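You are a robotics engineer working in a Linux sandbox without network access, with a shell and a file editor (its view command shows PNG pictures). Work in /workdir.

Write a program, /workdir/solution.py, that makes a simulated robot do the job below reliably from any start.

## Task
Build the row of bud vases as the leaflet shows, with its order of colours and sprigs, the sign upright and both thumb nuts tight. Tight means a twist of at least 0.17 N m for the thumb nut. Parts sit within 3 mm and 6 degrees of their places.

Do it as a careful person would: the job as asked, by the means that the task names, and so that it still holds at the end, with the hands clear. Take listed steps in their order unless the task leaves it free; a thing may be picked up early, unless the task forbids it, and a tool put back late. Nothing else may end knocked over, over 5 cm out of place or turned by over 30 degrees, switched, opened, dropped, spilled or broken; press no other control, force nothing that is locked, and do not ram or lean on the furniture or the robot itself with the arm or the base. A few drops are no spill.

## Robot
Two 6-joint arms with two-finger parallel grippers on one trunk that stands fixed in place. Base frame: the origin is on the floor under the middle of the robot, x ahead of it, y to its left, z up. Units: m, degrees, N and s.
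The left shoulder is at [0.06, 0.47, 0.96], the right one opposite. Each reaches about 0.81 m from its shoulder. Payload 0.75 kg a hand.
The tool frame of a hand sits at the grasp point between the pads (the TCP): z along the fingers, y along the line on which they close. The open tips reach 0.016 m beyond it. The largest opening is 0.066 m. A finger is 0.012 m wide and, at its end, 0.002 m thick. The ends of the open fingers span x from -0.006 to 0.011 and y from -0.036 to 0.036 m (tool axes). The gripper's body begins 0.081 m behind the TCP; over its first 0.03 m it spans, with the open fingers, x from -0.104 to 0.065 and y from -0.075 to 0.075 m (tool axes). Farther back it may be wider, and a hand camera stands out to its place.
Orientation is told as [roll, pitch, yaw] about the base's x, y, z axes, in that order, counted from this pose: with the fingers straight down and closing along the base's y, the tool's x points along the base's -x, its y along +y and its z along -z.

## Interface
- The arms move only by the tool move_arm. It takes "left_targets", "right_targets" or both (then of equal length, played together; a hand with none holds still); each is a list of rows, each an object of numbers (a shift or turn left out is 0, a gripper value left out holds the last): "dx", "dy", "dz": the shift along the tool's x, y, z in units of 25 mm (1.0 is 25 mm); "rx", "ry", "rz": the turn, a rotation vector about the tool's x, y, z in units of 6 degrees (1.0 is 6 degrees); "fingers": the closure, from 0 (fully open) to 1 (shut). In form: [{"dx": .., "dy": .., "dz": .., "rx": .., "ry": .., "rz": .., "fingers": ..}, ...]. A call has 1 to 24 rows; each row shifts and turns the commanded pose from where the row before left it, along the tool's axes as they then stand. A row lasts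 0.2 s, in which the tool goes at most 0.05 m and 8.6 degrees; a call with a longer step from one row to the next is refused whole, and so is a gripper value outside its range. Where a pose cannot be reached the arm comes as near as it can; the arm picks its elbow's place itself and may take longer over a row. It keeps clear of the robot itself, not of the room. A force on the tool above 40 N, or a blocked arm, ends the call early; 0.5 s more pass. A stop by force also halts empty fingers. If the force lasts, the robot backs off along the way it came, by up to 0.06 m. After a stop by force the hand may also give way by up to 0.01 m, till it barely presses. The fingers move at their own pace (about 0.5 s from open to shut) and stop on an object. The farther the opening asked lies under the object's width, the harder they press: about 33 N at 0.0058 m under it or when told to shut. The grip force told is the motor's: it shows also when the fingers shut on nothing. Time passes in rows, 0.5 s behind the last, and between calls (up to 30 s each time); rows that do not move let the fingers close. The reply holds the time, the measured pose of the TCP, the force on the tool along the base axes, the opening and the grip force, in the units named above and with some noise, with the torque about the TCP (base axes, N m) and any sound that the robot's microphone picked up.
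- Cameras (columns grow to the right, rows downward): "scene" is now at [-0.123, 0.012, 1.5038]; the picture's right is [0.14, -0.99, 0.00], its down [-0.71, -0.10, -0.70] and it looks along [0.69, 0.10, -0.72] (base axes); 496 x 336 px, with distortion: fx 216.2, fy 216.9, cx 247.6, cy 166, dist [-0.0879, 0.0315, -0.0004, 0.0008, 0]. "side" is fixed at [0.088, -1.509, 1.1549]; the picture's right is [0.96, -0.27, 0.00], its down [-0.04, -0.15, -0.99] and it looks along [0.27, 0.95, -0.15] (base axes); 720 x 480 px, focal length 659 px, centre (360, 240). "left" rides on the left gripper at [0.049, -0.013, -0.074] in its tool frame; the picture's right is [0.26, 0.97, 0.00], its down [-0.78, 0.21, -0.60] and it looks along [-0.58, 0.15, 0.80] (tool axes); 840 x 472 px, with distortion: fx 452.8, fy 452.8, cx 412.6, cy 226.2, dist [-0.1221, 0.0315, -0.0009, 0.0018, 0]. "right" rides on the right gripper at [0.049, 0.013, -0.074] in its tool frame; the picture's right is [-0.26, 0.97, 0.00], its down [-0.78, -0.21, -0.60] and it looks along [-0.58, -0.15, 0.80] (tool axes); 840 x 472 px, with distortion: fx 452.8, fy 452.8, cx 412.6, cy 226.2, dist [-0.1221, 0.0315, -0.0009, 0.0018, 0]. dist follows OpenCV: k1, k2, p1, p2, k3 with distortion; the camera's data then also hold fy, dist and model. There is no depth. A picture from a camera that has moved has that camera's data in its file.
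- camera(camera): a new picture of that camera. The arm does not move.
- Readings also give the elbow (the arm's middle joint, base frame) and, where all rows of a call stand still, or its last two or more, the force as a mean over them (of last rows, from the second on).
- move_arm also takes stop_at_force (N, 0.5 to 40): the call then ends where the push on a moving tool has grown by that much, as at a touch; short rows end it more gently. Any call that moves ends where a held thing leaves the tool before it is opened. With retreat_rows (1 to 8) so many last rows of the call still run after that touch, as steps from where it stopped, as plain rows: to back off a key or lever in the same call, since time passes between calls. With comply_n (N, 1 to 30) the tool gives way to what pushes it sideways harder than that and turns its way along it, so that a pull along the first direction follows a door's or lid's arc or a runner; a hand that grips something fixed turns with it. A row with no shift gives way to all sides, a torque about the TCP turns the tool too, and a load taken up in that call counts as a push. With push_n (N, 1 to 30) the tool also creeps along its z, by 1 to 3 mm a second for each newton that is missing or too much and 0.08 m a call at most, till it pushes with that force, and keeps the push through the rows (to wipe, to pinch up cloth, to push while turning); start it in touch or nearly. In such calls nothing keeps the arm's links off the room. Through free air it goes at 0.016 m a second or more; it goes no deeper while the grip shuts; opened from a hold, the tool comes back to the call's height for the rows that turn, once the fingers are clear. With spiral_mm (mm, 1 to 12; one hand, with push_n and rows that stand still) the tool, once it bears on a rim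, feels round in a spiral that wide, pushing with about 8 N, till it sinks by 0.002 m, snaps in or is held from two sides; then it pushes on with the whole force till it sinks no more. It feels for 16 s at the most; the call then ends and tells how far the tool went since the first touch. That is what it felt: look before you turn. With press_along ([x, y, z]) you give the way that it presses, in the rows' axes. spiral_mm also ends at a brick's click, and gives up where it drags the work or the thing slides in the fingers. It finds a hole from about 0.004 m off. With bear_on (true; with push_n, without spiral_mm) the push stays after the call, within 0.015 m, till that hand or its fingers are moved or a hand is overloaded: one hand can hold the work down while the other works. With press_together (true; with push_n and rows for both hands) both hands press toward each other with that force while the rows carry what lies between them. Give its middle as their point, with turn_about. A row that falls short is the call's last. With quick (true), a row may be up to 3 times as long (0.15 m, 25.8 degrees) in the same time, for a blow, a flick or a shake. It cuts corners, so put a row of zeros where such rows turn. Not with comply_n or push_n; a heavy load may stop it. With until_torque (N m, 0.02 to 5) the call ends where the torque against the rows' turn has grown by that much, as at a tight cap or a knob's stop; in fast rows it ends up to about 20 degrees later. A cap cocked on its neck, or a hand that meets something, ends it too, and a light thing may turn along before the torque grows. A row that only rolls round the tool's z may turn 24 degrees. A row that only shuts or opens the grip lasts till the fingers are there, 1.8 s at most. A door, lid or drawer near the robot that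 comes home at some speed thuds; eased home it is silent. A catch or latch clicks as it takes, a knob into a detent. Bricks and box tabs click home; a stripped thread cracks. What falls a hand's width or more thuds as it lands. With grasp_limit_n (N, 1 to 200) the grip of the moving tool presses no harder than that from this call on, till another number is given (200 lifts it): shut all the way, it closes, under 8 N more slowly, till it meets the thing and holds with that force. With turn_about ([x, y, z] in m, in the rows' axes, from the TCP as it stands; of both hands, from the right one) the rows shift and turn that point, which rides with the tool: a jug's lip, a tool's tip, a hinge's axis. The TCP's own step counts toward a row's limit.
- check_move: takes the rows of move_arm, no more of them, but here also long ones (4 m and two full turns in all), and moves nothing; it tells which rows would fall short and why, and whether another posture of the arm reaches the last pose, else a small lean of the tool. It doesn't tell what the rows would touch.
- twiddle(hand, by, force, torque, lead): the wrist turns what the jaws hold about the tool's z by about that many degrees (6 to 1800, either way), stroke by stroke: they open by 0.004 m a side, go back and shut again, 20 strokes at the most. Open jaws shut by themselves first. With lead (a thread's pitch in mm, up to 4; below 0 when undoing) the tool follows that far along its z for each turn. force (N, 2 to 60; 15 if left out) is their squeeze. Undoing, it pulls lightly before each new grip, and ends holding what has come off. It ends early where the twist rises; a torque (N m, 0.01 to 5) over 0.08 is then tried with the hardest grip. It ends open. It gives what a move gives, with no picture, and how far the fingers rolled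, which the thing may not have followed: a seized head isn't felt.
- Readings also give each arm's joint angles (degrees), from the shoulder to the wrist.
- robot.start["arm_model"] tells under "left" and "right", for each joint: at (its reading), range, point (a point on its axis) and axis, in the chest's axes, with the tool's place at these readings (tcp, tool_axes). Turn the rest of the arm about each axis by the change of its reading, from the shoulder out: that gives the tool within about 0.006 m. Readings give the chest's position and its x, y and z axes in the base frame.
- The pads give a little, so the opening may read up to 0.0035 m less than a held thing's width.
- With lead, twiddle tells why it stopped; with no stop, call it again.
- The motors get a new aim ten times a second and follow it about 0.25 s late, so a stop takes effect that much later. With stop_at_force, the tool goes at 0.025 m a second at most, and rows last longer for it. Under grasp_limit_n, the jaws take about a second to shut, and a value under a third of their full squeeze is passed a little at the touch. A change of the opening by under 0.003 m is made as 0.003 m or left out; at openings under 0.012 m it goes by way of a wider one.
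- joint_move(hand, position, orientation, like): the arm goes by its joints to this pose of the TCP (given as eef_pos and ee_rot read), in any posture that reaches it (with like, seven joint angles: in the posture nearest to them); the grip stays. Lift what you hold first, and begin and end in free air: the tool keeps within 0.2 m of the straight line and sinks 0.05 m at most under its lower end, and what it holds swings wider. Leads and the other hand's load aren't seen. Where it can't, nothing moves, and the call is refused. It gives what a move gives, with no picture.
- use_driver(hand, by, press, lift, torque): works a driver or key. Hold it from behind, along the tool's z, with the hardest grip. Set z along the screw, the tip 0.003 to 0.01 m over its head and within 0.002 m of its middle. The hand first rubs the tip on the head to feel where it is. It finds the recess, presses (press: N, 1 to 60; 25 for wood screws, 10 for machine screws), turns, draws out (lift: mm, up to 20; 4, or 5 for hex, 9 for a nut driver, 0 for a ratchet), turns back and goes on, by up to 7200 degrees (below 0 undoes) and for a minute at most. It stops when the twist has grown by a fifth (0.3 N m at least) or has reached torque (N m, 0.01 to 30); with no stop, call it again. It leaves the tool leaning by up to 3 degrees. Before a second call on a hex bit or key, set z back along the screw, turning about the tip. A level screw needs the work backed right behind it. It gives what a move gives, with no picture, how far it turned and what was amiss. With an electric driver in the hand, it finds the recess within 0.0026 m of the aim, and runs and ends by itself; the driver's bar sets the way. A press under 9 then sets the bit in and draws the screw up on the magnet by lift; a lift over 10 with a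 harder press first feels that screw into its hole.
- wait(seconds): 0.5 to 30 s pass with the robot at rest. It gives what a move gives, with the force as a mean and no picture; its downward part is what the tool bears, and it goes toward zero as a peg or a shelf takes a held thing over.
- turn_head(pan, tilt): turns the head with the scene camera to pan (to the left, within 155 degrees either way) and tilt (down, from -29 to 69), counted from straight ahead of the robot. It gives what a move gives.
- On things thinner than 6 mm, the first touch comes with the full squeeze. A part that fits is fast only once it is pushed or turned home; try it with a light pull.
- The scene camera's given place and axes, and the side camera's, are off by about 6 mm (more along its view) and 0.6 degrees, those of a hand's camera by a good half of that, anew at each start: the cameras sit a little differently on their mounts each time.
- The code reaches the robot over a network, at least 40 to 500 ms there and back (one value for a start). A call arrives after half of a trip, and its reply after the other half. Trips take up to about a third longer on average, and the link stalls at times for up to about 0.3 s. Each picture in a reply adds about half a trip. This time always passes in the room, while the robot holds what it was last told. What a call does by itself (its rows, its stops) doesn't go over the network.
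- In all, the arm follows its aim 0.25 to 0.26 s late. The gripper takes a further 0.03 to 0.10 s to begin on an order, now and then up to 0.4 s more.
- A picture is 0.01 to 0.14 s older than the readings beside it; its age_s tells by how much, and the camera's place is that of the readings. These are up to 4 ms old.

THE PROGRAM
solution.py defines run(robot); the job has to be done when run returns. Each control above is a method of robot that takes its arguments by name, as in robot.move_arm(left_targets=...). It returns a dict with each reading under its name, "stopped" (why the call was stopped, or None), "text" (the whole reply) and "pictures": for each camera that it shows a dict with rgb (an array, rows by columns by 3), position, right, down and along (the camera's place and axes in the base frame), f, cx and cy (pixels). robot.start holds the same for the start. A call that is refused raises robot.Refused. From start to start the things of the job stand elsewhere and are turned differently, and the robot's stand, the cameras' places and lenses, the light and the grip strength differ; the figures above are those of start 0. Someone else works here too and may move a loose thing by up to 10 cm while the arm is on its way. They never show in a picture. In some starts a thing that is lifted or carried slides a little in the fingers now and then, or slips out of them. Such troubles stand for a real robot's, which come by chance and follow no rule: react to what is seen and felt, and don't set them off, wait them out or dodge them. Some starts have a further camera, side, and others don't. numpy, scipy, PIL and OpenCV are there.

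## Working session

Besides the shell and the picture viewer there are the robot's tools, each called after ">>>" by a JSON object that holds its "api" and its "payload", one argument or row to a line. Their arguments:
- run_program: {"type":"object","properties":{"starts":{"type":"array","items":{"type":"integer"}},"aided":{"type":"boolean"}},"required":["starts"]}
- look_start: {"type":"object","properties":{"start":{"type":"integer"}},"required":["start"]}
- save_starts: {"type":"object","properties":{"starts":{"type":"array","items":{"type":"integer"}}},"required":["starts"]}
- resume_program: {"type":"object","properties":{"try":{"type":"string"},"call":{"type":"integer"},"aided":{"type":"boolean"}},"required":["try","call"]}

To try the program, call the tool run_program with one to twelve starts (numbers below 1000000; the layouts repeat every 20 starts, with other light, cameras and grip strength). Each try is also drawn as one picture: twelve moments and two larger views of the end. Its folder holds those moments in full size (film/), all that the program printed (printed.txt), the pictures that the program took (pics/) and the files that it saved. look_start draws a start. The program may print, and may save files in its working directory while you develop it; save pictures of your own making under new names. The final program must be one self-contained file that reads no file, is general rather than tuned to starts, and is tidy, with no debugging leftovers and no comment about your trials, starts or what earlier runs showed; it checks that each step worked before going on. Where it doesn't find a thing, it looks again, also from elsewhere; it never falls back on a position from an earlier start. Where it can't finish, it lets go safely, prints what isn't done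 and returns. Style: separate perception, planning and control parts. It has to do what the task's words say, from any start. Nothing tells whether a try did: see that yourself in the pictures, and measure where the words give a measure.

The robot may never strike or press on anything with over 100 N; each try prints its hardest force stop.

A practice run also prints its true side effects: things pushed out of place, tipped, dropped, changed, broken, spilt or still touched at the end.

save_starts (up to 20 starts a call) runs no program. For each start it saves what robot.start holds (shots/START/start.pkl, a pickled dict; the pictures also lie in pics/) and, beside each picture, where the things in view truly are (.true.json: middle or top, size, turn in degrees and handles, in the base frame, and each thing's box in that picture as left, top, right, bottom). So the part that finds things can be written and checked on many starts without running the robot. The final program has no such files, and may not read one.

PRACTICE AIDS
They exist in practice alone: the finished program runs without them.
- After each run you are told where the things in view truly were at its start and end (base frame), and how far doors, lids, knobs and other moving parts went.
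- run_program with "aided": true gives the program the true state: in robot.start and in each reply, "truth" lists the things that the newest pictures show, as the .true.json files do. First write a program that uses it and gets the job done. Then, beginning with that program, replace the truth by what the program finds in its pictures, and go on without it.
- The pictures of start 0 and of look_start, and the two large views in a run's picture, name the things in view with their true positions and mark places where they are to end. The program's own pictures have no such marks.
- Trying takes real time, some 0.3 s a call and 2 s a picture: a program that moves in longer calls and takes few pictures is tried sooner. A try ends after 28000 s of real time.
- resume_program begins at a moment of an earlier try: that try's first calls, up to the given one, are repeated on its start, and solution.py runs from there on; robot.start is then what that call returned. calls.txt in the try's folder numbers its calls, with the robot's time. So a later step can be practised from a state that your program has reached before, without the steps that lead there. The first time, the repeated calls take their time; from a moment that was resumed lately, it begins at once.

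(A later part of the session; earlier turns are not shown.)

```bash
cd /workdir && cat src/l_handler.py
```

```text
# =====================================================================================
# Skills: picking parts up and setting them in their seats
# =====================================================================================

class Handler:
    def __init__(self, scout):
        self.scout, self.world = scout, scout.world
        self.planner, self.eyes = scout.planner, scout.eyes
        self.move, self.origin = None, None

    @property
    def arm(self):
        return self.scout.arms[self.move.hand]

    def place(self, part, seat):
        if part.held or not seat.holds(part):
            self.bring(part, seat)
            self.release(part)

    def bring(self, part, seat):
        """Takes a part into a seat, by way of the table where no one grip will do, and holds on."""
        if not part.held:
            self.put_back()
        for _ in range(6):
            if not part.held:
                self._fetch(part, seat)
            self._insert(part)
            if self.move.seat is seat:
                return
            self.release(part)
        raise Setback(f"the {part.name} cannot be taken to its place")

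    def release(self, part):
        """Lets go, draws the hand back and sees that the part stays."""
        arm, seat = self.arm, self.move.seat
        self.let_go(part)
        arm.slide(backed(arm.hand.pose, APPROACH))
        if part.kind == "sprig":
            self.world.unsettle(part, spread((2, 2, 0), (5, 5, 0)), part.at(0, 0, 60))
        view = self.eyes.track(arm.hand)
        seen = view.refit(part, (sliding(3, 3), spread(2, 2), spread(6, 5)), pose(part.position), 0.08)
        log("   released", d6(difference(part.pose, seat.pose @ self.move.turn)), ev(view, part))
        if HANDLING[part.kind].slim or not (seen and seat.holds(part)):
            view = self._second_view()
            self.scout.require(view, *([] if seen and view.evidence[part].samples < 25 else [part]))
            view.follow_head(part)
            log("   second", d6(difference(part.pose, seat.pose @ self.move.turn)), ev(view, part))
        if seat.depth and not seat.holds(part):
            part.located = False
            raise Setback(f"the {part.name} did not stay in its place")

    def let_go(self, part):
        seat, home = self.move.seat, self.move.seat.local @ self.move.turn
        self.arm.set_fingers((HANDLING[part.kind].openings[1] + self.move.hold.wider) * MM)
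        if not seat.depth:
            home[:2, 3] = carry(inverse(seat.carrier.pose), part.position)[:2]
        doubt = spread((0.8, 0.8, 0.3), (0.5, 0.5 + abs(seat.lean) / DEG / 2, 1))
        self.world.put(part, seat.carrier, home, doubt)

    def recover(self):
        """After a setback: notes what has left the fingers, and raises the hands clear."""
        for hand, arm in self.scout.arms.items():
            part = self.world.held_by(hand)
            if part and not self._feels(part):
                self._lose(part)
            elif part and self.move.seat.binds and max(self.move.seat.misses(part)) < 3.5 * MM:
                self.let_go(part)
            part = self.world.held_by(hand)
            if not part and hand.opening < 0.01:
                arm.set_fingers(0.012)
            if self.planner.room(hand, [hand.pose], 0.01) < 0.01:
                arm.slide(shifted(hand.pose, Z * self.planner.rise(part)) if part
                          else backed(hand.pose, APPROACH))

    def put_back(self):
        """Empties the hands."""
        for part in filter(None, map(self.world.held_by, self.scout.arms)):
            self._replan(part, self.origin)
            try:
                self._insert(part)
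            except Setback:
                if not self._feels(part) or self.move.seat.misses(part)[1] > 0.01:
                    raise
                self._lower(part, 0)
            self.release(part)

    def wiggle(self, part, aside, radius, force):
        tool = self._above(part, self.move.seat.misses(part)[0] - MM, aside)
        path, reach = [], np.abs(HANDLING[part.kind].feet).max() * MM
        for angle in np.linspace(0, 4 * np.pi, 13)[1:]:
            turn = 0.7 * np.sin(1.5 * angle) / reach if reach else 0
            step = np.array([np.cos(angle), np.sin(angle), 0, 0, 0, turn]) * np.sin(angle / 4)
            path.append(self.arm.hand.angles_for(displaced(tool, step * radius)))
        self.arm.follow(path, push=-Z * force)

    def hop(self, part, aside):
        for height in (3.5 * MM, -MM):
            self.arm.slide(self._above(part, height, aside), 1.5 * MM, push=np.zeros(3))

    def _fetch(self, part, seat):
        try:
            # From where the hand takes the sign, its camera sees only the sign's edge.
            if part is self.world.sign and not self.scout.examine(part):
                raise Setback("the sign is not where it was")
            self.origin = self.planner.origin(part)
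            move = self.planner.next_move(part, self.origin, seat)
            if move is None:
                raise Setback(f"there is no way to grip the {part.name}")
            self.move = move
            log(part.name, move.hand.side, "tilt", round(180 - tilt_of(move.tool) / DEG), mm(carry(move.tool, PAD)), mm(part.position), "" if move.seat is seat else "via table")
            self._close_in(part)
            self._grasp(part)
        except Setback:
            part.located = False
            raise
        self._lift(part)

    def _close_in(self, part):
        arm, expected = self.scout.use(self.move.hand), part.local @ self.move.tool
        arm.travel(backed(part.pose @ self.move.tool, APPROACH),
                   opening=max(self.move.opening, 0.04))
        view = self.eyes.track(arm.hand)
        if part is self.world.sign:
            self.scout.require(view)
            return
        if view.evidence[part].edges < 0.6:
            view.refit(part, rockings(part), pose(part.position), 0.15)
        self.scout.require(view, part)
        if length(difference(part.local @ self.move.tool, expected)[:3]) > 6 * MM:
            log("   MOVED", d6(difference(part.local @ self.move.tool, expected)))
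            raise Setback(f"the {part.name} is not quite where it was")

    def _grasp(self, part):
        arm, tool, handling = self.arm, self.move.tool, HANDLING[part.kind]
        if self.move.opening < 0.033:
            arm.set_fingers(self.move.opening)
            arm.slide(backed(part.pose @ tool, 0.015))
        arm.slide(part.pose @ tool)
        self.scout.require(self.eyes.look(arm.hand))
        arm.settle(part.pose @ tool, 0.9 * MM)
        arm.set_fingers(handling.shut * MM, handling.force)
        if not self._feels(part):
            log("   opening", arm.hand.opening)
            arm.set_fingers(max(self.move.opening, arm.hand.opening + 0.008))
            raise Setback(f"the fingers did not close on the {part.name}")

    def _lift(self, part):
        hand = self.move.hand
        self.world.put(part, hand, inverse(hand.pose) @ part.pose, spread(0.7, (0.7, 1, 1.5)),
                       hand.pose @ pose(PAD))
        self._check_hold(part)
        upward = part.pose[:3, 2] if tilt_of(part.pose) < 10 * DEG else Z
        self.arm.slide(shifted(hand.pose, (self.origin.depth + HOVER) * upward), 0.006)
        self._check_hold(part)
        self._allow_for_slip(part)

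    def _feels(self, part):
        handling, opening = HANDLING[part.kind], self.move.hand.opening / MM - self.move.hold.wider
        blocked = opening > handling.shut + 0.7 or self.arm.squeeze > 2
        return blocked and max(handling.shut, handling.width - 8) < opening < handling.width + 2.5

    def _lose(self, part):
        """A part that has slipped out is first looked for in the seat that it was over, if any."""
        tray = self.world.tray
        place = tray, inverse(tray.pose) @ part.pose
        for seat, turn in ((self.origin, np.eye(4)), (self.move.seat, self.move.turn)):
            if seat.misses(part)[1] < 8 * MM:
                place = seat.carrier, seat.local @ turn
        self.world.put(part, *place, np.zeros(6))
        part.located = False

    def _check_hold(self, part, second_view=None):
        """Sees how a part lies in the fingers now."""
        hand = part.parent
        if not self._feels(part):
            raise Setback(f"the {part.name} has left the fingers")
        pad = hand.pose @ pose(PAD)
        self.world.unsettle(part, spread(0.2, 0.2), pad)
        view = second_view or self.eyes.track(hand)
        if second_view or not HANDLING[part.kind].slim:
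            view.refit(part, (spread((2, 0.3, 2), (1, 3, 1)), spread((6, 0.5, 6), (2, 10, 2))), pad)
        log("   hold", hand.opening, d6(difference(part.local @ self.move.tool @ pose(PAD), pose(PAD))), ev(view, part, self.move.seat.carrier))
        return view

    def _allow_for_slip(self, part):
        """Plans anew for a part that has slid or swung in the fingers; tells whether it had to."""
        slip = difference(inverse(part.local) @ pose(PAD), self.move.tool @ pose(PAD))
        swung = length(slip[3:]) > 8 * DEG
        if slip[2] > HANDLING[part.kind].play * MM or (swung and self.move.seat.binds):
            return self._replan(part, self.origin)
        return swung and self._replan(part, self.move.seat, self.origin)

    def _replan(self, part, *seats):
        move = self.planner.set_down(part, self.move.hold, seats)
        log("REPLAN", move and (move.seat is self.move.seat, move.seat is self.origin))
        self.move = move or self.move
        return move is not None

    def _second_view(self, swing=0):
        """The seat's mouth as the other hand sees it."""
        mouth = self.move.seat.pose[:3, 3] + Z * (self.move.seat.depth + 0.01)
        return self.scout.view(self.world.other(self.move.hand), mouth, 0.24, swing, 25)

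    def _check_aim(self, part):
        """Makes sure of both the held part and its seat, if need be with the other hand's camera."""
        carrier, view = self.move.seat.carrier, self._check_hold(part)
        seat_seen = view.evidence[carrier].confirms or carrier not in self.world.parts
        part_seen = view.evidence[part].confirms and not HANDLING[part.kind].slim
        if not (seat_seen and part_seen):
            self.world.unsettle(part, spread((0.7, 0.3, 0.7), (0.7, 1.8, 0.7)),
                                part.parent.pose @ pose(PAD))
            views = (self._check_hold(part, self._second_view(swing)) for swing in (0, 30, -30))
            sure = part_seen or not self.move.seat.depth
            view = next((view for view in views if sure or view.evidence[part].confirms), None)
            if view is None:
                self._replan(part, *({self.origin} - {self.move.seat}))
                raise Setback(f"the {part.name} is not seen in the fingers")
        self.scout.require(view, *([] if seat_seen else [carrier]))

    def _hover(self, part):
        for _ in range(3):
            self.scout.use(self.move.hand).travel(self._above(part, self.move.seat.depth + HOVER))
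            self._check_aim(part)
            if not self._allow_for_slip(part):
                return
        raise Setback(f"the {part.name} keeps shifting in the fingers")

    def _insert(self, part):
        arm, feet = self.arm, np.array(HANDLING[part.kind].feet) * MM
        self._hover(part)
        for attempt in range(8):
            seat = self.move.seat
            aside = spiral(max(attempt - 1, 0)) * 0.5 * MM
            arm.settle(self._above(part, seat.depth + 3 * MM, aside), min(seat.slack / 2.7, 2 * MM),
                       carry(part.local, feet))
            if self._lower(part, aside) and seat.force:
                arm.press(seat.force)
            self.world.unsettle(self.world.base, sliding(0.5, 0.2))
            self._check_hold(part, self._second_view() if part is self.world.sign else None)
            log("   in", mm(seat.misses(part)))
            if seat.binds or (seat.holds(part) and seat.misses(part)[0] < seat.slack):
                return
            arm.slide(self._above(part, seat.depth + 6 * MM), 5 * MM, push=np.zeros(3))
            self._check_aim(part)
            if self._allow_for_slip(part):
                self._hover(part)
        self._replan(part, self.origin)
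        raise Setback(f"the {part.name} did not enter its place")

    def _above(self, part, height, aside=0):
        """The tool pose that has a held part so far above its place."""
        return shifted(self.move.seat.entry @ self.move.turn, Z * height + aside) @ inverse(part.local)

    def _lower(self, part, aside):
        """Goes down in short strides, and wiggles where the part catches; tells if it got home."""
        seat, stalls, caught = self.move.seat, 0, False
        while (height := seat.misses(part)[0]) > 1.8 * MM and stalls < 2:
            log("   at", mm(seat.misses(part)))
            clear = 12 * MM < height < seat.depth - 12 * MM and not caught
            stride = min(0.03, height - 7 * MM) if clear else 5.5 * MM
            goal = max(height - stride, -MM)
            self.arm.slide(self._above(part, goal, aside), stride / 2.5, push=np.zeros(3))
            if seat.misses(part)[0] > max(goal + 2 * MM + stride / 10, 1.8 * MM):
                log("   wiggle", mm(seat.misses(part)))
                self.wiggle(part, aside, (1.3 + 0.7 * stalls) * MM, min(2 + stalls, seat.force))
                caught = caught or clear
            stalls = stalls + 1 if seat.misses(part)[0] > height - MM else 0
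        return stalls < 2
```

```bash
cd /workdir && cat src/e_world.py src/h_eyes.py
```

```text
# =====================================================================================
# World model: the poses of the robot's and the kit's parts, with one joint covariance
# =====================================================================================

class Body:
    """A rigid thing with an uncertain pose, given in the axes of the body that carries it."""

    def __init__(self, world, name, shape=None, parent=None, local=None, doubt=np.zeros(6)):
        self.world, self.name, self.shape, self.parent = world, name, shape, parent
        self.located = local is not None
        self.local = np.eye(4) if local is None else local
        self.slots = world.allocate(doubt)
        world.bodies.append(self)

    @property
    def pose(self):
        return self.local if self.parent is None else self.parent.pose @ self.local

    @property
    def kind(self):
        return self.name.split()[-1]

    @property
    def position(self):
        return self.pose[:3, 3]

    @property
    def middle(self):
        return carry(self.pose, self.shape.middle)

    @property
    def held(self):
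        return isinstance(self.parent, Hand)

    @property
    def known(self):
        return self.located and (self.parent is None or self.parent.known)

    def at(self, x, y, z):
        """The pose of a point given in millimetres in this body's axes."""
        return self.pose @ pose(np.array([x, y, z]) * MM)

    def rides_on(self, other):
        return self is other or (self.parent is not None and self.parent.rides_on(other))

    def twists(self):
        """How this body moves with each number of the world's state."""
        result = np.zeros((6, len(self.world.covariance)))
        result[:, self.slots] = twist_map(self.pose)
        return result if self.parent is None else result + self.parent.twists()

    def state(self):
        return self.parent, self.local, self.located

    def restore(self, state):
        self.parent, self.local, self.located = state

    def correct(self, change):
        step = change[self.slots]
        self.local = self.local @ pose(step[:3], rotation(step[3:]))


class Forearm:
    """A solid that moves with the joints of a hand's arm."""

    def __init__(self, hand):
        self.hand, self.shape = hand, forearm_shape()

    @property
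    def pose(self):
        return self.hand.parent.pose @ self.hand.chain.forearm

    def pose_for(self, tool):
        return self.hand.parent.pose @ Chain(self.hand.angles_for(tool)).forearm


class Hand(Body):
    """The true tool frame: the joint readings, corrected for zero offsets and flex under load."""

    OFFSET_DOUBT = np.array([1.5, 0.8, 0.8, 3.0, 3.0, 3.0]) * DEG
    FLEX_DOUBT = np.array([0, 0.1, 0.1, 0.2, 0.2, 0]) * DEG
    SLOP = spread(0.25, 0.06)

    def __init__(self, world, side):
        self.side = side
        self.shoulder = SHOULDER * (1, SIDES[side], 1)
        stand = Body(world, f"{side} stand", local=pose(self.shoulder), doubt=spread(6, (0.5, 0.5, 0)))
        super().__init__(world, f"{side} hand", gripper_shape(), stand, np.eye(4), self.SLOP)
        self.error_slots = world.allocate(np.r_[self.OFFSET_DOUBT, self.FLEX_DOUBT])
        self.errors = np.zeros(12)
        self.readings, self.loads, self.opening = np.zeros(6), np.zeros(6), FULL_OPENING
        self.chain, self.forearm = Chain(self.readings), Forearm(self)
        self.camera = Body(world, side, None, self, hand_camera_mount(side), spread(3, 0.3))
        self.fingers = {sign: Body(world, f"{side} finger", finger_shape(sign), self, np.eye(4))
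                        for sign in (1, -1)}

    @property
    def pose(self):
        return self.parent.pose @ self.chain.tool @ self.local

    @property
    def solids(self):
        return [self, self.forearm, *self.fingers.values()]

    def read(self, told_pose, opening):
        self.readings = Chain.solve(shifted(told_pose, -self.shoulder))
        self.loads, self.opening = Chain(self.readings).loads(), opening
        self._bend()
        self.world.put(self, self.parent, np.eye(4), self.SLOP)
        for sign, finger in self.fingers.items():
            self.world.put(finger, self, pose(Y * sign * opening / 2), spread((0.1, 0.25, 0.1), 0.1))

    def angles_for(self, tool):
        """The true joint angles that put the tool at a pose."""
        return Chain.solve(inverse(self.parent.pose) @ tool)

    def tool_at(self, angles):
        return self.parent.pose @ Chain(angles).tool

    def misreading(self, loads):
        return self.errors[:6] + self.errors[6:] * loads

    def twists(self):
        result = super().twists()
        joints = twist_map(self.parent.pose) @ self.chain.jacobian(np.zeros(3))
        result[:, self.error_slots] = np.c_[joints, joints * self.loads]
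        return result

    def state(self):
        return super().state(), self.errors

    def restore(self, state):
        super().restore(state[0])
        self.errors = state[1]
        self._bend()

    def correct(self, change):
        super().correct(change)
        self.errors = self.errors + change[self.error_slots]
        self._bend()

    def _bend(self):
        self.chain = Chain(self.readings + self.misreading(self.loads))


class World:
    def __init__(self):
        self.bodies, self.covariance = [], np.zeros((0, 0))
        self.hands = {side: Hand(self, side) for side in SIDES}
        self.platform = Body(self, "platform", platform_shape(), local=np.eye(4))
        self.head = Body(self, "head", local=np.eye(4))
        self.scene_camera = Body(self, "scene", None, self.head, np.eye(4), spread((7, 7, 18), 0.5))
        self.stills = [Body(self, "still camera") for _ in range(3)]
        self.tray = Body(self, "tray", tray_shape())
        self.racks = {name: Body(self, name, shape, self.tray, level_pose(x * MM, y * MM, 0),
                                 spread((0.3, 0.3, 0.1), (0, 0, 0.1)))
                      for name, (shape, (x, y)) in rack_shapes().items()}
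        self.surroundings = Body(self, "surroundings", surroundings_shape(), self.tray, np.eye(4))
        self.clutter = Body(self, "clutter", clutter_shape(), self.tray, np.eye(4))
        self.base = Body(self, "base", base_shape())
        self.rail = Body(self, "rail", rail_shape())
        self.sign = Body(self, "sign", sign_shape())
        self.posts = [Body(self, "post", post_shape()) for _ in SOCKET_YS]
        self.nuts = [Body(self, "nut", nut_shape()) for _ in SOCKET_YS]
        self.vases = [Body(self, f"{colour} vase", vase_shape(colour)) for colour in VASE_COLOURS]
        self.sprigs = [Body(self, f"{kind} sprig", sprig_shape(kind))
                       for kind, seats in SPRIG_SEATS.items() for _ in seats]
        self.parts = [self.base, self.rail, self.sign, *self.posts, *self.nuts, *self.vases,
                      *self.sprigs]

    def things(self):
        """All located bodies other than the robot's."""
        return [body for body in (self.tray, *self.racks.values(), *self.parts) if body.known]

    def riders(self, carrier):
        """A body and all that it carries."""
        return [body for body in self.things() if body.rides_on(carrier)]

    def lost(self):
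        return [part for part in self.parts if not part.located]

    def other(self, hand):
        return next(other for other in self.hands.values() if other is not hand)

    def held_by(self, hand):
        return next((part for part in self.parts if part.located and part.parent is hand), None)

    def top_under(self, places, part):
        """The height at which a part would rest at each place, all in the tray's axes."""
        heights = np.full(len(places), -TRAY_HEIGHT * MM)
        for body in (self.tray, self.base, self.racks["post rack"], self.racks["sprig rack"]):
            if body.known and body.shape.size > 1.1 * part.shape.size:
                local = carry(inverse(body.pose) @ self.tray.pose, places)
                corner = body.shape.corners.max(0)
                heights[(np.abs(local[:, :2]) < corner[:2]).all(1)] = corner[2]
        return heights

    def allocate(self, doubt):
        first = len(self.covariance)
        self.covariance = np.pad(self.covariance, (0, len(doubt)))
        self.covariance[first:, first:] = np.diag(doubt ** 2)
        return slice(first, first + len(doubt))

    def put(self, body, parent, local, doubt, about=None):
        """Gives a body a new carrier and pose, and forgets what was known of the old one."""
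        body.parent, body.local, body.located = parent, local, True
        self.covariance[body.slots] = self.covariance[:, body.slots] = 0
        self.unsettle(body, doubt, about)

    def unsettle(self, body, doubt, about=None):
        """Adds doubt to a body's pose, given in its own axes or in those of the frame about."""
        spans = twist_map(np.eye(4) if about is None else inverse(body.pose) @ about) * doubt
        self.covariance[body.slots, body.slots] += spans @ spans.T

    def doubt(self, body, reference, point):
        """Standard deviations of a point of a body, and of its turn, against a reference body."""
        twists = twist_map(pose(-point)) @ (body.twists() - reference.twists())
        return np.sqrt(np.maximum(np.diag(twists @ self.covariance @ twists.T), 0))

    def own_doubt(self, body):
        """How far a body's points may lie from where its carrier is thought to have them."""
        variances = np.diag(self.covariance)[body.slots]
        return float(np.sqrt(variances[:3].max() + variances[3:].max() * body.shape.size ** 2))

    def state(self):
        return [body.state() for body in self.bodies], self.covariance.copy()

    def restore(self, state, change=None):
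        self.covariance = state[1].copy()
        for body, saved in zip(self.bodies, state[0]):
            body.restore(saved)
            if change is not None:
                body.correct(change)


# =====================================================================================
# Perception: looking at the scene
# =====================================================================================

def rockings(part):
    """Spreads of a part that may have shifted on its support, and leaned over, by a little."""
    return [spread((by, by, 0.1), by * MM / max(part.shape.size, 0.04) / DEG) for by in (2, 5)]


def loose_doubt(part, shift):
    """The spread of a part just found; a sprig may be propped up on something."""
    turn = max(4, 0.2 / part.shape.size)
    return spread(6, 5) if part.kind == "sprig" else sliding(shift / MM, turn)


class Eyes:
    def __init__(self, link, world):
        self.link, self.world = link, world

    def look(self, hand, at_fingers=False):
        for sprig in self.world.sprigs:  # they stand loosely, and their lean drifts
            self.world.unsettle(sprig, spread(0, (0.12, 0.12, 0)))
        view = View(self.world, hand.camera, self.link.picture(hand.side))
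        if at_fingers:
            view.fit(list(hand.fingers.values()))
        view.mask(hand.fingers.values())
        view.mask([self.world.platform, *self.world.other(hand).solids], 3 * MM)
        view.fit_all()
        return view

    def track(self, hand):
        """A look that also follows the tray or the base, if it has been nudged."""
        view = self.look(hand)
        for carrier in (self.world.tray, self.world.base):
            riders = [body for body in self.world.riders(carrier) if body.kind != "sprig"]
            if sum(view.evidence[body].samples for body in riders) > 150 and view.agreement(riders) < 0.5:
                view.refit(carrier, (sliding(3, 0.7), sliding(12, 2)), gain=0.2)
                log("TRACK", carrier.name, d6(difference(carrier.local, np.eye(4))), view.agreement(riders))
        return view

    def find_tray(self):
        world = self.world
        view = View(world, world.scene_camera, self.link.picture("scene"))
        attitudes = [level_pose(0, 0, 0, yaw) for yaw in around(12 * DEG, 3 * DEG)]
        places = lattice(np.arange(0.35, 0.75, 0.012), around(0.2, 0.012), np.arange(0.69, 0.82, 0.03))
        if view.search(world.tray, None, attitudes, places, spread(100, (0, 0, 5))):
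            view.balance_colours()
        return view

    def expect_in_racks(self):
        world, racks = self.world, self.world.racks
        for post, y in zip(world.posts, (40, -40)):
            world.put(post, racks["post rack"], pose(Y * y * MM), spread((0.7, 0.7, 0.1), (1, 1, 2)))
        world.put(world.sign, racks["sign rack"], np.eye(4), spread((0.5, 0.7, 0.1), (0.2, 1.5, 0.7)))
        world.put(world.rail, racks["rail rack"], pose(Z * REST_HEIGHT * MM), sliding(1.5, 0.5))
        rack = racks["sprig rack"]
        for sprig, (x, y) in zip(world.sprigs, lattice((35, -35), (-60, 0, 60))):
            world.put(sprig, rack, level_pose(x * MM, y * MM, 0),
                      spread((0.8, 0.8, 0.1), (2.5, 2.5, 0)), rack.at(x, y, 25))

    def find(self, view, part, upright=False):
        """Searches a picture for a part that rests on the tray or the table."""
        world, step = self.world, 0.008 if part.kind in ("base", "rail") else 0.003
        view.mask([twin for twin in world.things() if twin.name == part.name and twin is not part])
        places = lattice(np.arange(-0.34, 0.2, step), around(0.55 - part.shape.size, step), (0,))
        pixels = view.pixels(carry(world.tray.pose, places + Z * part.shape.middle / 2))
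        places = places[view.picture.shows(pixels)]
        if not upright:
            places[:, 2] = world.top_under(places, part)
        return view.search(part, world.tray, attitudes(part, upright), places,
                           loose_doubt(part, 2 * step), 4 if upright else 10)

    def decide(self, views, part):
        """Of the ways in which a loose part may rest, takes the one that suits all views best."""
        world, tray = self.world, self.world.tray
        reach = around(part.shape.size / 2, part.shape.size / 14)
        places = carry(part.local, part.shape.middle) + lattice(reach, reach, (0,))
        places[:, 2] = world.top_under(places, part)
        rivals = [found for view in views
                  for found in view.likely_poses(part, tray.pose, attitudes(part), places, 6)]
        before = world.state()

        def outcome(found, doubt, handicap=0.0):
            world.restore(before)
            world.put(part, tray, inverse(tray.pose) @ found, doubt, pose(carry(found, part.shape.middle)))
            for view in views + views:
                view.fit([part], sweep=False)
            merit = np.mean([view.merit(part) for view in views])
            log("      rival", round(merit, 2), mm(part.middle), np.round(part.pose[:3, 2], 2), np.round([view.overlap(part) for view in views], 2))
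            return merit - handicap, part.pose, world.state(), [dict(view.evidence) for view in views]

        flat = max((outcome(found, loose_doubt(part, 3 * MM)) for found in (part.pose, *rivals)),
                   key=itemgetter(0))
        _, _, state, evidence = max(flat, outcome(flat[1], spread(3, 6), 0.04), key=itemgetter(0))
        world.restore(state)
        for view, own in zip(views, evidence):
            view.evidence = own
```

```bash
cd /workdir && cat src/d_kit.py dev/H.py dev/R.py dev/sub.py dev/h6.py dev/i1.py dev/full.py; cat dev/mv.sh dev/br.sh dev/seg.sh; ls runs
```

```text
# =====================================================================================
# The kit: sizes of its parts and of the tray it comes on, and the leaflet's order
# =====================================================================================

VASE_COLOURS = ("red", "orange", "white", "green", "blue", "purple")  # from the left
SPRIG_SEATS = {"money plant": (0, 2, 4), "flower": (1, 3, 5)}

# In millimetres. The base's x points away from its sign slot, its y to the left.
TRAY_HEIGHT, REST_HEIGHT = 6, 14
BASE_HEIGHT, ROW_X, SLOT_X = 24, 12, -31
SEAT_YS = (135, 81, 27, -27, -81, -135)
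SOCKET_YS = (177, -177)
SEAT_DEPTH, SOCKET_DEPTH, SLOT_DEPTH = 9, 18, 9
POST_SHOULDER, POST_HEIGHT, VASE_HEIGHT, RAIL_HEIGHT, SIGN_HEIGHT = 82.5, 100, 94, 10, 30
VASE_FLOOR, NUT_TRAVEL = 6, 6

# How each kind of part can rest on a level top: its pitch in degrees, the height of its middle
# in millimetres, and the turns about the vertical that look different.
RESTS = {
    "base": ((0, 12, range(-45, 46, 3)),),
    "rail": ((0, 5, range(-90, 90, 3)), (0, 5 + REST_HEIGHT, range(-30, 31, 3))),
    "post": ((0, 50, range(-45, 45, 15)), (90, 8.8, range(0, 360, 8))),
    "vase": ((0, 47, (0,)), (90, 19.9, range(0, 360, 10))),
    "sign": ((0, 15, range(-90, 90, 10)), (90, 2.5, range(-90, 90, 10))),
    "nut": ((0, 9.3, (0,)), (90, 11.8, range(0, 360, 15)), (150, 10.9, range(0, 360, 20)),
            (180, 9.3, (0,))),
    "sprig": ((84, 11, range(0, 360, 4)),),
}

# Log ratios red/green and blue/green, and log brightness against the tray's wood.
COLOURS = {
    "pine": (0.14, -0.26, 0.0), "walnut": (0.24, -0.22, -0.62), "brass": (0.24, -0.9, -0.45),
    "red": (1.1, 0.12, -0.8), "orange": (0.69, -0.75, -0.62), "white": (0.04, -0.05, 0.0),
    "green": (-0.52, -0.74, -0.7), "blue": (-0.68, 0.62, -0.62), "purple": (0.46, 0.72, -0.66),
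    "yellow": (0.12, -1.45, -0.33), "leaf": (-0.26, -0.72, -0.87), "cream": (0.09, -0.17, -0.15),
}


def resting(part, pitch, height, turn):
    """The pose of a part that rests with its middle over the origin."""
    axes = rotation(Z * turn * DEG) @ rotation(Y * pitch * DEG)
    return pose(Z * height * MM, axes) @ pose(-part.shape.middle)


def attitudes(part, upright=False):
    return [resting(part, pitch, height, turn) for pitch, height, turns in RESTS[part.kind]
            if pitch == 0 or not upright for turn in turns]


def tray_shape():
    shape = Shape(3).box(0, 0, 339, 859, -TRAY_HEIGHT, 0, ("top",))
    return shape.patch("pine", (-150, 145), np.linspace(-400, 400, 9), (0,))


def rack_shapes():
    """The racks on the tray, each with its place in the tray's axes."""
    rests = Shape()
    for y in (-108, 108):
        rests.box(0, y, 70, 11.8, 0, REST_HEIGHT, ("top",))
    return {"post rack": (Shape().box(0, 0, 44, 130, 0, 16, ("top", "bottom")), (-45, -305)),
            "sprig rack": (Shape().box(0, 0, 110, 170, 0, 40), (80, -315)),
            "sign rack": (Shape().box(0, 0, 30, 98.5, 0, 8, ("top", "bottom")), (-125, 320)),
            "rail rack": (rests, (50, 0))}


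def surroundings_shape():
    """Room to stay out of: the table, and the leaflet leaning behind the tray."""
    shape = Shape().box(0, 0, 900, 1600, -100, -TRAY_HEIGHT, ())
    return shape.hull([(x, y, z) for x, z in ((170, 0), (400, 0), (400, 300), (290, 300))
                       for y in (-270, 270)])


def clutter_shape():
    """Room beside the tray that other things may take up."""
    return Shape().box(0, 630, 500, 380, -100, 60, ()).box(0, -630, 500, 380, -100, 60, ())


def base_shape():
    shape = Shape().box(0, 0, 90, 400, 0, BASE_HEIGHT).rectangle(SLOT_X, 0, BASE_HEIGHT, 6.8, 71.6)
    for y in SEAT_YS:
        shape.circle(ROW_X, y, BASE_HEIGHT, 20.75)
    for y in SOCKET_YS:
        shape.rectangle(ROW_X, y, BASE_HEIGHT, 18.7, 18.7)
    return shape.patch("walnut", (-36, 36), np.linspace(-190, 190, 9), (BASE_HEIGHT - 2,))


def rail_shape():
    shape = Shape().box(0, 0, 38, 390, 0, RAIL_HEIGHT)
    for radius, ys in ((11, SEAT_YS), (3.9, SOCKET_YS)):
        for y in ys:
            shape.circle(0, y, RAIL_HEIGHT, radius)
    return shape.patch("walnut", (-12, 12), (-188, -108, -54, 0, 54, 108, 188), (RAIL_HEIGHT - 2,))


def post_shape():
    shape = Shape(1).box(0, 0, 17.6, 17.6, 0, POST_SHOULDER)
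    shape.profile([(2.9, POST_SHOULDER), (2.9, POST_HEIGHT - 2)])
    shape.drum(2, POST_SHOULDER, POST_HEIGHT)
    return shape.patch("walnut", (-3, 3), (-3, 3), (35, 50, 65, 77))


def vase_shape(colour):
    shape = Shape(1)
    shape.profile([(19.85, 4), (19.85, 54), (19.2, 57), (18.2, 60), (15.5, 63), (8.8, 68.5)])
    shape.profile([(8.8, 68.5), (8.65, 87)]).profile([(9.1, 89), (9.1, 92.5)])
    shape.drum(8.3, 60, VASE_HEIGHT).drum(19, 0, 4)
    shape.circle(0, 0, VASE_HEIGHT, 6.4).circle(0, 0, 1, 19.55, -Z, wall=True)
    return shape.patch(colour, (-9, 9), (-9, 9), (14, 32, 50)).patch(colour, (0,), (0,), (66, 76, 86))


def sign_shape():
    shape = Shape(1).box(0, 0, 4.9, 69.6, 0, SIGN_HEIGHT)
    return shape.patch("cream", (0,), (-31, -15, 0, 15, 31), (SIGN_HEIGHT - 2,))


def nut_shape():
    shape = Shape(0.8).profile([(12.1, 0), (12.1, 11.3), (10.5, 15.8)])
    shape.profile([(10.5, 15.8), (7, 17.5), (3, 18.6)])
    for height in (0, 11.3):
        shape.circle(0, 0, height, 12.1, -Z, wall=True)
    shape.circle(0, 0, 15.8, 10.5, wall=True).circle(0, 0, 0, 4.5, -Z)
    return shape.patch("brass", (-4, 4), (-4, 4), (6, 10))


def sprig_shape(kind):
    shape = Shape(1).patch("leaf", (0,), (0,), np.linspace(45, 120, 8))
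    if kind == "flower":
        shape.profile([(2, 1), (2, 140)]).drum(18, 141, 150)
        return shape.patch("yellow", (-8, 8), (-8, 8), (145,))
    shape.profile([(2, 1), (2, 124)]).drum(8, 124, 138).drum(13, 138, 172).drum(18, 145, 163)
    return shape.patch("leaf", (-5, 5), (-5, 5), (148,))


"""dev harness: logging robot, overlays, checkpoints"""
import S
from S import *
import traceback,gzip
class D: calls=0;looks=0;log=None;job=None;truth=None;clock=0;pics=0
def log(*a):
    if a[0]!='      rival': print(*a,file=D.log,flush=True)
def mm(v): return '('+' '.join(f'{x*1e3:.1f}' for x in v)+')'
def d6(e): return mm(e[:3])+'('+' '.join(f'{x/DEG:.1f}' for x in e[3:])+')'
def ev(v,*ps): return ' '.join(f'{p.kind}:{e.samples},{e.edges*100:.0f},{e.colour*100:.0f}' for p in ps for e in [v.evidence.get(p,Evidence())])
S.ev=ev;S.D=D;S.log=log;S.mm=mm;S.d6=d6
class Spy:
    def __init__(s,r): s.r=r;s.start=r.start;s.Refused=r.Refused
    def __reduce__(s): return (int,())
    def __getattr__(s,n):
        def f(**k):
            try: o=getattr(s.r,n)(**k)
            except s.r.Refused as e: D.calls+=1;log('REFUSED',n,e);raise
            D.calls+=1;D.clock=o.get('clock',D.clock)
            if o.get('truth'): D.truth=o['truth']
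            if n=='camera': D.data=o['pictures'][k['camera']]
            extra={a:b for a,b in o.items() if not a.startswith(('left','right','chest','head')) and a not in('text','pictures','truth','clock','taken','stopped','stops so far')}
            if o.get('stopped') or extra or n=='twiddle': log(f'#{D.calls}',n,o.get('stopped'),{a:b for a,b in extra.items() if not a.startswith('stopped')})
            print(D.calls,n,o['text'].replace('\n',' | '),file=D.text,flush=True)
            return o
        return f
def save_view(v,before):
    D.looks+=1;im=overlay(v,2 if v.camera.name=='scene' else 1);cv2.imwrite(f'v{D.looks:03d}.jpg',im)
    ev=' '.join(f"{b.name.replace(' vase','').replace(' ','')[:5]}:{e.samples},{e.edges*100:.0f},{e.colour*100:.0f}" for b,e in v.evidence.items() if (e.samples>=25 and not e.confirms and b.kind!='rack'))
    log(f'  v{D.looks} #{D.calls} {v.camera.name[0]}',ev)
def hook():
    look=Eyes.look;ft=Eyes.find_tray;pic=Link.picture
    def picture(s,c):
        p=pic(s,c);d=dict(D.data);d['rgb']=cv2.imencode('.jpg',d['rgb'],[cv2.IMWRITE_JPEG_QUALITY,98,cv2.IMWRITE_JPEG_SAMPLING_FACTOR,cv2.IMWRITE_JPEG_SAMPLING_FACTOR_444])[1]
        with gzip.open(f'w{D.looks+1:03d}.gz','wb',1) as f: pickle.dump((s.world,c,d),f)
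        return p
    def l(s,*a,**k): v=look(s,*a,**k);save_view(v,None);return v
    def t(s,*a,**k): v=ft(s,*a,**k);save_view(v,None);return v
    fo=Arm.follow
    def follow(s,path,*a,**k):
        q0=s.angles;tr=s.lead.weights.copy();a0=s.aim;se=np.zeros(6);last=q0
        for p in path: mv=np.abs(p-last)>.04*DEG;se=np.where(mv,np.sign(p-last),se);last=np.where(mv,p,last)
        held=s.hand.world.held_by(s.hand)
        try: return fo(s,path,*a,**k)
        finally:
            cmd=lambda a:Chain.solve(shifted(a,-s.hand.shoulder))+s.hand.misreading(s.hand.loads)
            pickle.dump(dict(side=s.side,call=D.calls,q0=q0,path=np.array(path),q=s.angles,c0=cmd(a0),c=cmd(s.aim),senses=se,held=held and held.kind,trim=tr,push=k.get('push'),loads=s.hand.loads),D.moves);D.moves.flush()
    Arm.follow=follow;D.moves=open('moves.pkl','wb')
    Eyes.look=l;Eyes.find_tray=t;Link.picture=picture
def checkpoint(name):
    pickle.dump((D.job,D.calls,D.looks),open(f'ck_{name}.pkl','wb'));log(f'== {name} call {D.calls} t {D.clock}')
S.checkpoint=checkpoint
class Grip: pass
Move.__setstate__=lambda s,d:s.__dict__.update({"hold":Hold(d.get("tool"),0),**d})
S.Grip=Grip
def refresh(w):
    if not hasattr(w,'platform'): w.platform=Body(w,'platform',platform_shape(),local=np.eye(4))
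    if not hasattr(w,'clutter'): w.clutter=Body(w,'clutter',clutter_shape(),w.tray,np.eye(4))
    if not hasattr(w,'stills'): w.stills=[Body(w,'still camera') for _ in range(3)]
    new={b.name:b.shape for b in World().bodies if b.kind!='finger'}
    for b in w.bodies:
        if b.name in new: b.shape=new[b.name]
    for h in w.hands.values():
        h.forearm=Forearm(h);h._bend()
        for s,f in h.fingers.items(): f.shape=finger_shape(s)
def main(robot,script,resume=None):
    D.log=open('log.txt','w');D.text=open('text.txt','w');hook();spy=Spy(robot)
    try:
        if resume:
            s=os.getcwd().split('start')[-1].split('_')[0]
            D.job,D.calls,D.looks=pickle.load(open(glob.glob(f'/workdir/runs/{resume[0]}_start{s}/ck_{resume[1]}.pkl')[0],'rb'));D.job.scout.link.robot=spy;refresh(D.job.world);D.job.scout.link.arms=list(D.job.scout.arms.values())
        else: D.job=Job(spy)
        script(D.job)
    except Exception: log(traceback.format_exc());print('EXC')
    log('end call',D.calls,'t',D.clock)
def drops(plan):
    """practice: lets go of parts in mid-carry. plan: {part: [share or None, ...]} for its successive carries"""
    fo=Arm.follow
    def follow(s,path,*a,**k):
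        part=s.hand.world.held_by(s.hand)
        if plan.get(part) and length(s.hand.tool_at(path[-1])[:2,3]-s.hand.position[:2])>.06:
            share=plan[part].pop(0)
            if share is not None:
                fo(s,path[:max(1,int(len(path)*share))]);log('DROP',part.name,mm(part.position));f=HANDLING[part.kind]
                s.set_fingers((f.width+(40 if part.kind=='sprig' else 8))*MM);s.set_fingers(f.shut*MM);raise Setback('dropped for practice')
        return fo(s,path,*a,**k)
    Arm.follow=follow
def go_on(j,last=0):
    """runs the steps, skipping those that fail"""
    while len(j.steps)>last:
        if not j._carry_out(*j.steps[0]):
            log('FAILED',j.steps[0][0]);return False
        del j.steps[0];checkpoint(f's{len(j.steps)}')
    return True
from H import *
from plot import grid
D.log=sys.stdout
def rl(run,s,k):
    w,c,d=pickle.load(gzip.open(f'/workdir/runs/{run}_start{s}/w{k:03d}.gz'));d['rgb']=cv2.imdecode(d['rgb'],1)
    for h in w.hands.values(): h.forearm=Forearm(h);h._bend()
    v=View(w,w.scene_camera if c=='scene' else w.hands[c].camera,Picture(d));return w,v,w.hands.get(c)
def ck(run,s,name): return pickle.load(open(f'/workdir/runs/{run}_start{s}/ck_{name}.pkl','rb'))[0]
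def moves(run,s):
    f=open(f'/workdir/runs/{run}_start{s}/moves.pkl','rb');M=[]
    while 1:
        try: M.append(pickle.load(f))
        except EOFError: return M
def seen(run,s,k):
    w,v,h=rl(run,s,k);v.mask(h.fingers.values());v.mask(w.other(h).solids,3*MM);v.fit_all();return w,v,h
def sub(f,a,b):
    f='/workdir/'+(f if '.' in f else f'src/{f}.py');s=open(f).read();assert s.count(a)==1,(f,s.count(a),a);open(f,'w').write(s.replace(a,b))
from R import *
import re
N=0
for d in sorted(glob.glob('/workdir/runs/037_start*')):
    s=d.split('start')[1];L=open(d+'/log.txt').read().split('\n');last=None;ks=[]
    for l in L:
        m=re.match(r'  v(\d+) ',l)
        if m: last=int(m[1])
        if l.startswith('   second') and 'sprig' in l: ks.append(last)
        if l.startswith('final'): ks+=[last-1,last]
        if l.startswith('examined') and 'sprig' in l: ks+=[last-2,last-1,last]
    for k in ks:
        w,v,h=seen('037',s,k)
        for i,p in enumerate(w.sprigs):
            if p.known and p.parent in w.vases:
                z=p.local[2,3];v.follow_head(p);N+=1
                if p.local[2,3]!=z: print(s,k,i,ev(v,p),round((p.local[2,3]-z)*1e3),flush=True)
print(N)
import re,glob,numpy as np
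R=[]
for d in sorted(glob.glob('/workdir/runs/03[79]_start*')+glob.glob('/workdir/runs/045_start*')):
    L=open(d+'/log.txt').read().split('\n');T=open(d+'/text.txt').read();side='right';row=[]
    g={s:np.percentile([float(x) for x in re.findall(s+r'_grasp_force: ([\d.]+)',T)] or [0],97) for s in('left','right')}
    for l in L:
        if l.startswith('== s8'): side='left';row.append('|L')
        m=re.match(r'   stroke \((\S+) (\S+)\) \((\S+) (\S+) (\S+)\) (\S+)',l)
        if m: st=[float(x) for x in m.groups()]
        m=re.match(r'      twists (\S+) (\S+) (\S+) (\S+) (\S+)',l)
        if m: R.append([side=='left',g[side],*st[2:],float(m[1]),m[2]=='True',float(m[3]),float(m[4]),float(m[5])]);row.append('%s%d'%('*'*(m[2]=='True'),float(m[4])*100))
    print(d[-3:],'L%.0f R%.0f'%(g['left'],g['right']),*row)
R=np.array(R);np.set_printoptions(precision=2,suppress=True)
print(len(R),np.corrcoef(R.T)[9])
for name,c,edges in(('depth',4,(17,19,19.4,19.8,20.2,22)),('x',2,(-3,0,.6,1.2,1.8,4)),('open',5,(.02,.0221,.0224,.0227,.0231,.024))):
    print(name,[(a,int(k.sum()),round(R[k,9].mean(),2),round(R[k,7].mean(),2)) for a,b in zip(edges,edges[1:]) for k in[(R[:,c]>=a)&(R[:,c]<b)] if k.any()])
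import sys; sys.path.insert(0,'/workdir/dev')
from H import *
def run(robot): main(robot,lambda j:j.run())
#!/bin/bash
# mv.sh run start scale cols k...
r=$1;s=$2;sc=$3;c=$4;shift 4
python3 /workdir/dev/mont.py /workdir/dev/m.png $c $sc 0 $(for k in "$@"; do printf "/workdir/runs/${r}_start${s}/v%03d.jpg " $k; done)
#!/bin/bash
# br.sh run : brief of all starts
for d in /workdir/runs/$1_start*; do echo "--- $d"; grep -E '^(#|EX|SETB|DROP|FAILED|REPLAN|TRACK|LOST|REFU|agree|exam|Trace|end|[A-Za-z]*Error)|twists|opening' $d/log.txt | grep -v "torque grew" | cut -c1-${2:-170}; done
#!/bin/bash
# seg.sh run start firstcall lastcall : log between calls without plain view lines
awk -v a=$3 -v b=$4 'match($0,/#[0-9]+/){c=substr($0,RSTART+1,RLENGTH-1)+0} c>=a&&c<=b' /workdir/runs/$1_start$2/log.txt | awk '/^  v[0-9]+/{v=$1;next} /^==/{next} /None ..stops so far/{next} {print v,$0;v=""}' | sed -E 's/ +/ /g; s/the commanded pose.*//' | cut -c1-${5:-135}
002_start0
003_start0
003_start5
005_start2
006_start1
009_start3
010_start3
011_start3
012_start3
013_start3
014_start3
015_start3
016_start3
017_start3
018_start3
020_start3
026_start4
027_start4
028_start4
031_start132
031_start133
031_start134
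031_start135
031_start136
031_start137
031_start138
031_start139
033_start140
033_start141
033_start142
033_start143
033_start144
033_start145
033_start146
033_start147
033_start148
033_start149
033_start150
033_start151
034_start152
034_start153
034_start154
034_start155
034_start156
034_start157
034_start158
034_start159
034_start160
034_start161
034_start162
034_start163
035_start164
035_start165
035_start166
035_start167
035_start168
035_start169
035_start170
035_start171
035_start172
035_start173
035_start174
035_start175
036_start176
036_start177
037_start178
037_start179
037_start180
037_start181
037_start182
037_start183
037_start184
037_start185
037_start186
037_start187
037_start188
037_start189
038_start180
039_start188
040_start182
041_start182
042_start182
043_start182
044_start182
045_start190
045_start191
045_start192
045_start193
045_start194
045_start195
045_start196
045_start197
045_start198
045_start199
045_start200
045_start201
```

```bash
cd /workdir; dev/seg.sh 045 195 890 1100 170 | head -70; cat runs/045_start195/printed.txt; grep -n "class Seat" -A48 src/i_plan.py
```

```text
v205 hold 0.0034 (1.3 0.1 0.5)(0.2 0.1 -0.8) sprig:68,87,63 vase:27,85,50
v206 hold 0.0034 (1.3 -0.2 0.5)(0.1 0.1 -0.6) sprig:67,90,54 vase:23,78,50
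v207 hold 0.0034 (1.3 -0.3 0.5)(0.1 0.0 -0.4) sprig:16,84,12 vase:0,0,50
v208 hold 0.0034 (1.6 0.1 -0.1)(-0.1 0.9 -0.1) sprig:104,89,86 vase:53,76,63
 at (90.1 2.8)
 at (84.8 0.9)
 at (79.4 1.3)
 at (74.4 0.5)
 at (43.9 1.3)
 at (13.1 1.6)
 at (4.1 0.8)
v209 hold 0.0034 (1.6 0.2 -0.1)(-0.1 0.9 -0.1) sprig:8,79,50 vase:27,84,50
 in (-0.9 0.3)
v210 released (-0.4 0.9 -0.0)(1.7 -0.0 -0.0) sprig:19,83,31
v211 second (-0.0 2.0 0.0)(2.8 -0.1 -0.0) sprig:44,80,80
v213 final post(-0.1 0.6) nut(1.3 0.1) post(0.0 0.3) nut(0.8 0.1) vase(0.3 0.2) vase(0.2 0.1) vase(0.3 0.7) vase(0.3 0.5) vase(0.3 0.6) vase(0.5 0.7) sprig(-0.1 2.6) spri
 flower sprig right tilt 68 (0.3 -1.0 108.0) (459.3 97.7 793.9) 
v214 MOVED (13.6 -21.4 0.6)(6.8 4.5 1.5)
 SETBACK check the whole the flower sprig is not quite where it was 931
v236 examined flower sprig (503.4 -141.5 743.1)(-57.5 66.8 66.4) [(20, 0.52, 0.2, 0.16), (54, 0.54, 0.28, 0.16), (11, 0.49, 0.5, 0.05)]
v239 SETBACK check the whole the flower sprig is nowhere to be seen 1026
v250 examined flower sprig (531.8 8.3 774.6)(116.2 5.9 -130.6) [(71, 0.59, 0.19, 0.17), (37, 0.02, 0.23, 0.07), (42, 0.19, 0.2, 0.14)]
a nut is tight: it took 0.24 N m
a nut is tight: it took 0.26 N m
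check the whole: the flower sprig is not quite where it was
check the whole: the flower sprig is nowhere to be seen
check the whole: the flower sprig is nowhere to be seen
check the whole: the flower sprig is nowhere to be seen
check the whole: the flower sprig is nowhere to be seen
check the whole: the flower sprig is nowhere to be seen
check the whole: the flower sprig is nowhere to be seen
check the whole: the flower sprig is nowhere to be seen
check the whole: the flower sprig is nowhere to be seen
NOT DONE: check the whole
85:class Seat:
86-    """A place for a part: it enters depth above that, leaning by lean, and is pressed with force.
87-    A seat that binds does not give a part up again once that has touched it."""
88-
89-    def __init__(self, carrier, local, depth=0.0, force=0, slack=2.2, lean=0, binds=False):
90-        self.carrier, self.local, self.force, self.binds = carrier, local, force, binds
91-        self.depth, self.slack, self.lean = depth * MM, slack * MM, lean * DEG
92-
93-    @property
94-    def pose(self):
95-        return self.carrier.pose @ self.local
96-
97-    @property
98-    def entry(self):
99-        return self.pose @ pose(axes=rotation(Y * self.lean))
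100-
101-    def misses(self, part):
102-        """How far the part's feet lie above their places, and how far beside them."""
103-        feet = np.array(HANDLING[part.kind].feet) * MM
104-        offsets = carry(inverse(self.carrier.pose) @ part.pose, feet)[:, None] - carry(self.local, feet)
105-        return offsets[..., 2].max(), np.linalg.norm(offsets[..., :2], axis=2).min(1).max()
106-
107-    def holds(self, part):
108-        if not part.known:
109-            return False
110-        height, aside = self.misses(part)
111-        own, turns = inverse(self.pose) @ part.pose, np.array(HANDLING[part.kind].turns) * DEG
112-        askew = np.abs(wrap(yaw_of(own) - turns)).min() if len(turns) <= 4 else 0
113-        lean = 20 * DEG if self.slack > 5 * MM else 6 * DEG + abs(self.lean) * part.held
114-        return max(abs(height), aside) < self.slack + 0.8 * MM and max(askew, tilt_of(own)) < lean
115-
116-
117-@dataclass
118-class Move:
119-    """How a hand takes a part to a seat."""
120-    hand: Hand
121-    hold: Hold
122-    seat: Seat
123-    turn: np.ndarray  # of the part against the seat's axes
124-    opening: float = 0.0
125-    cost: float = 0.0
126-
127-    @property
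128-    def tool(self):
129-        return self.hold.tool
130-
131-
132-def seats_by_leaflet(world):
133-    def at(*place):
```

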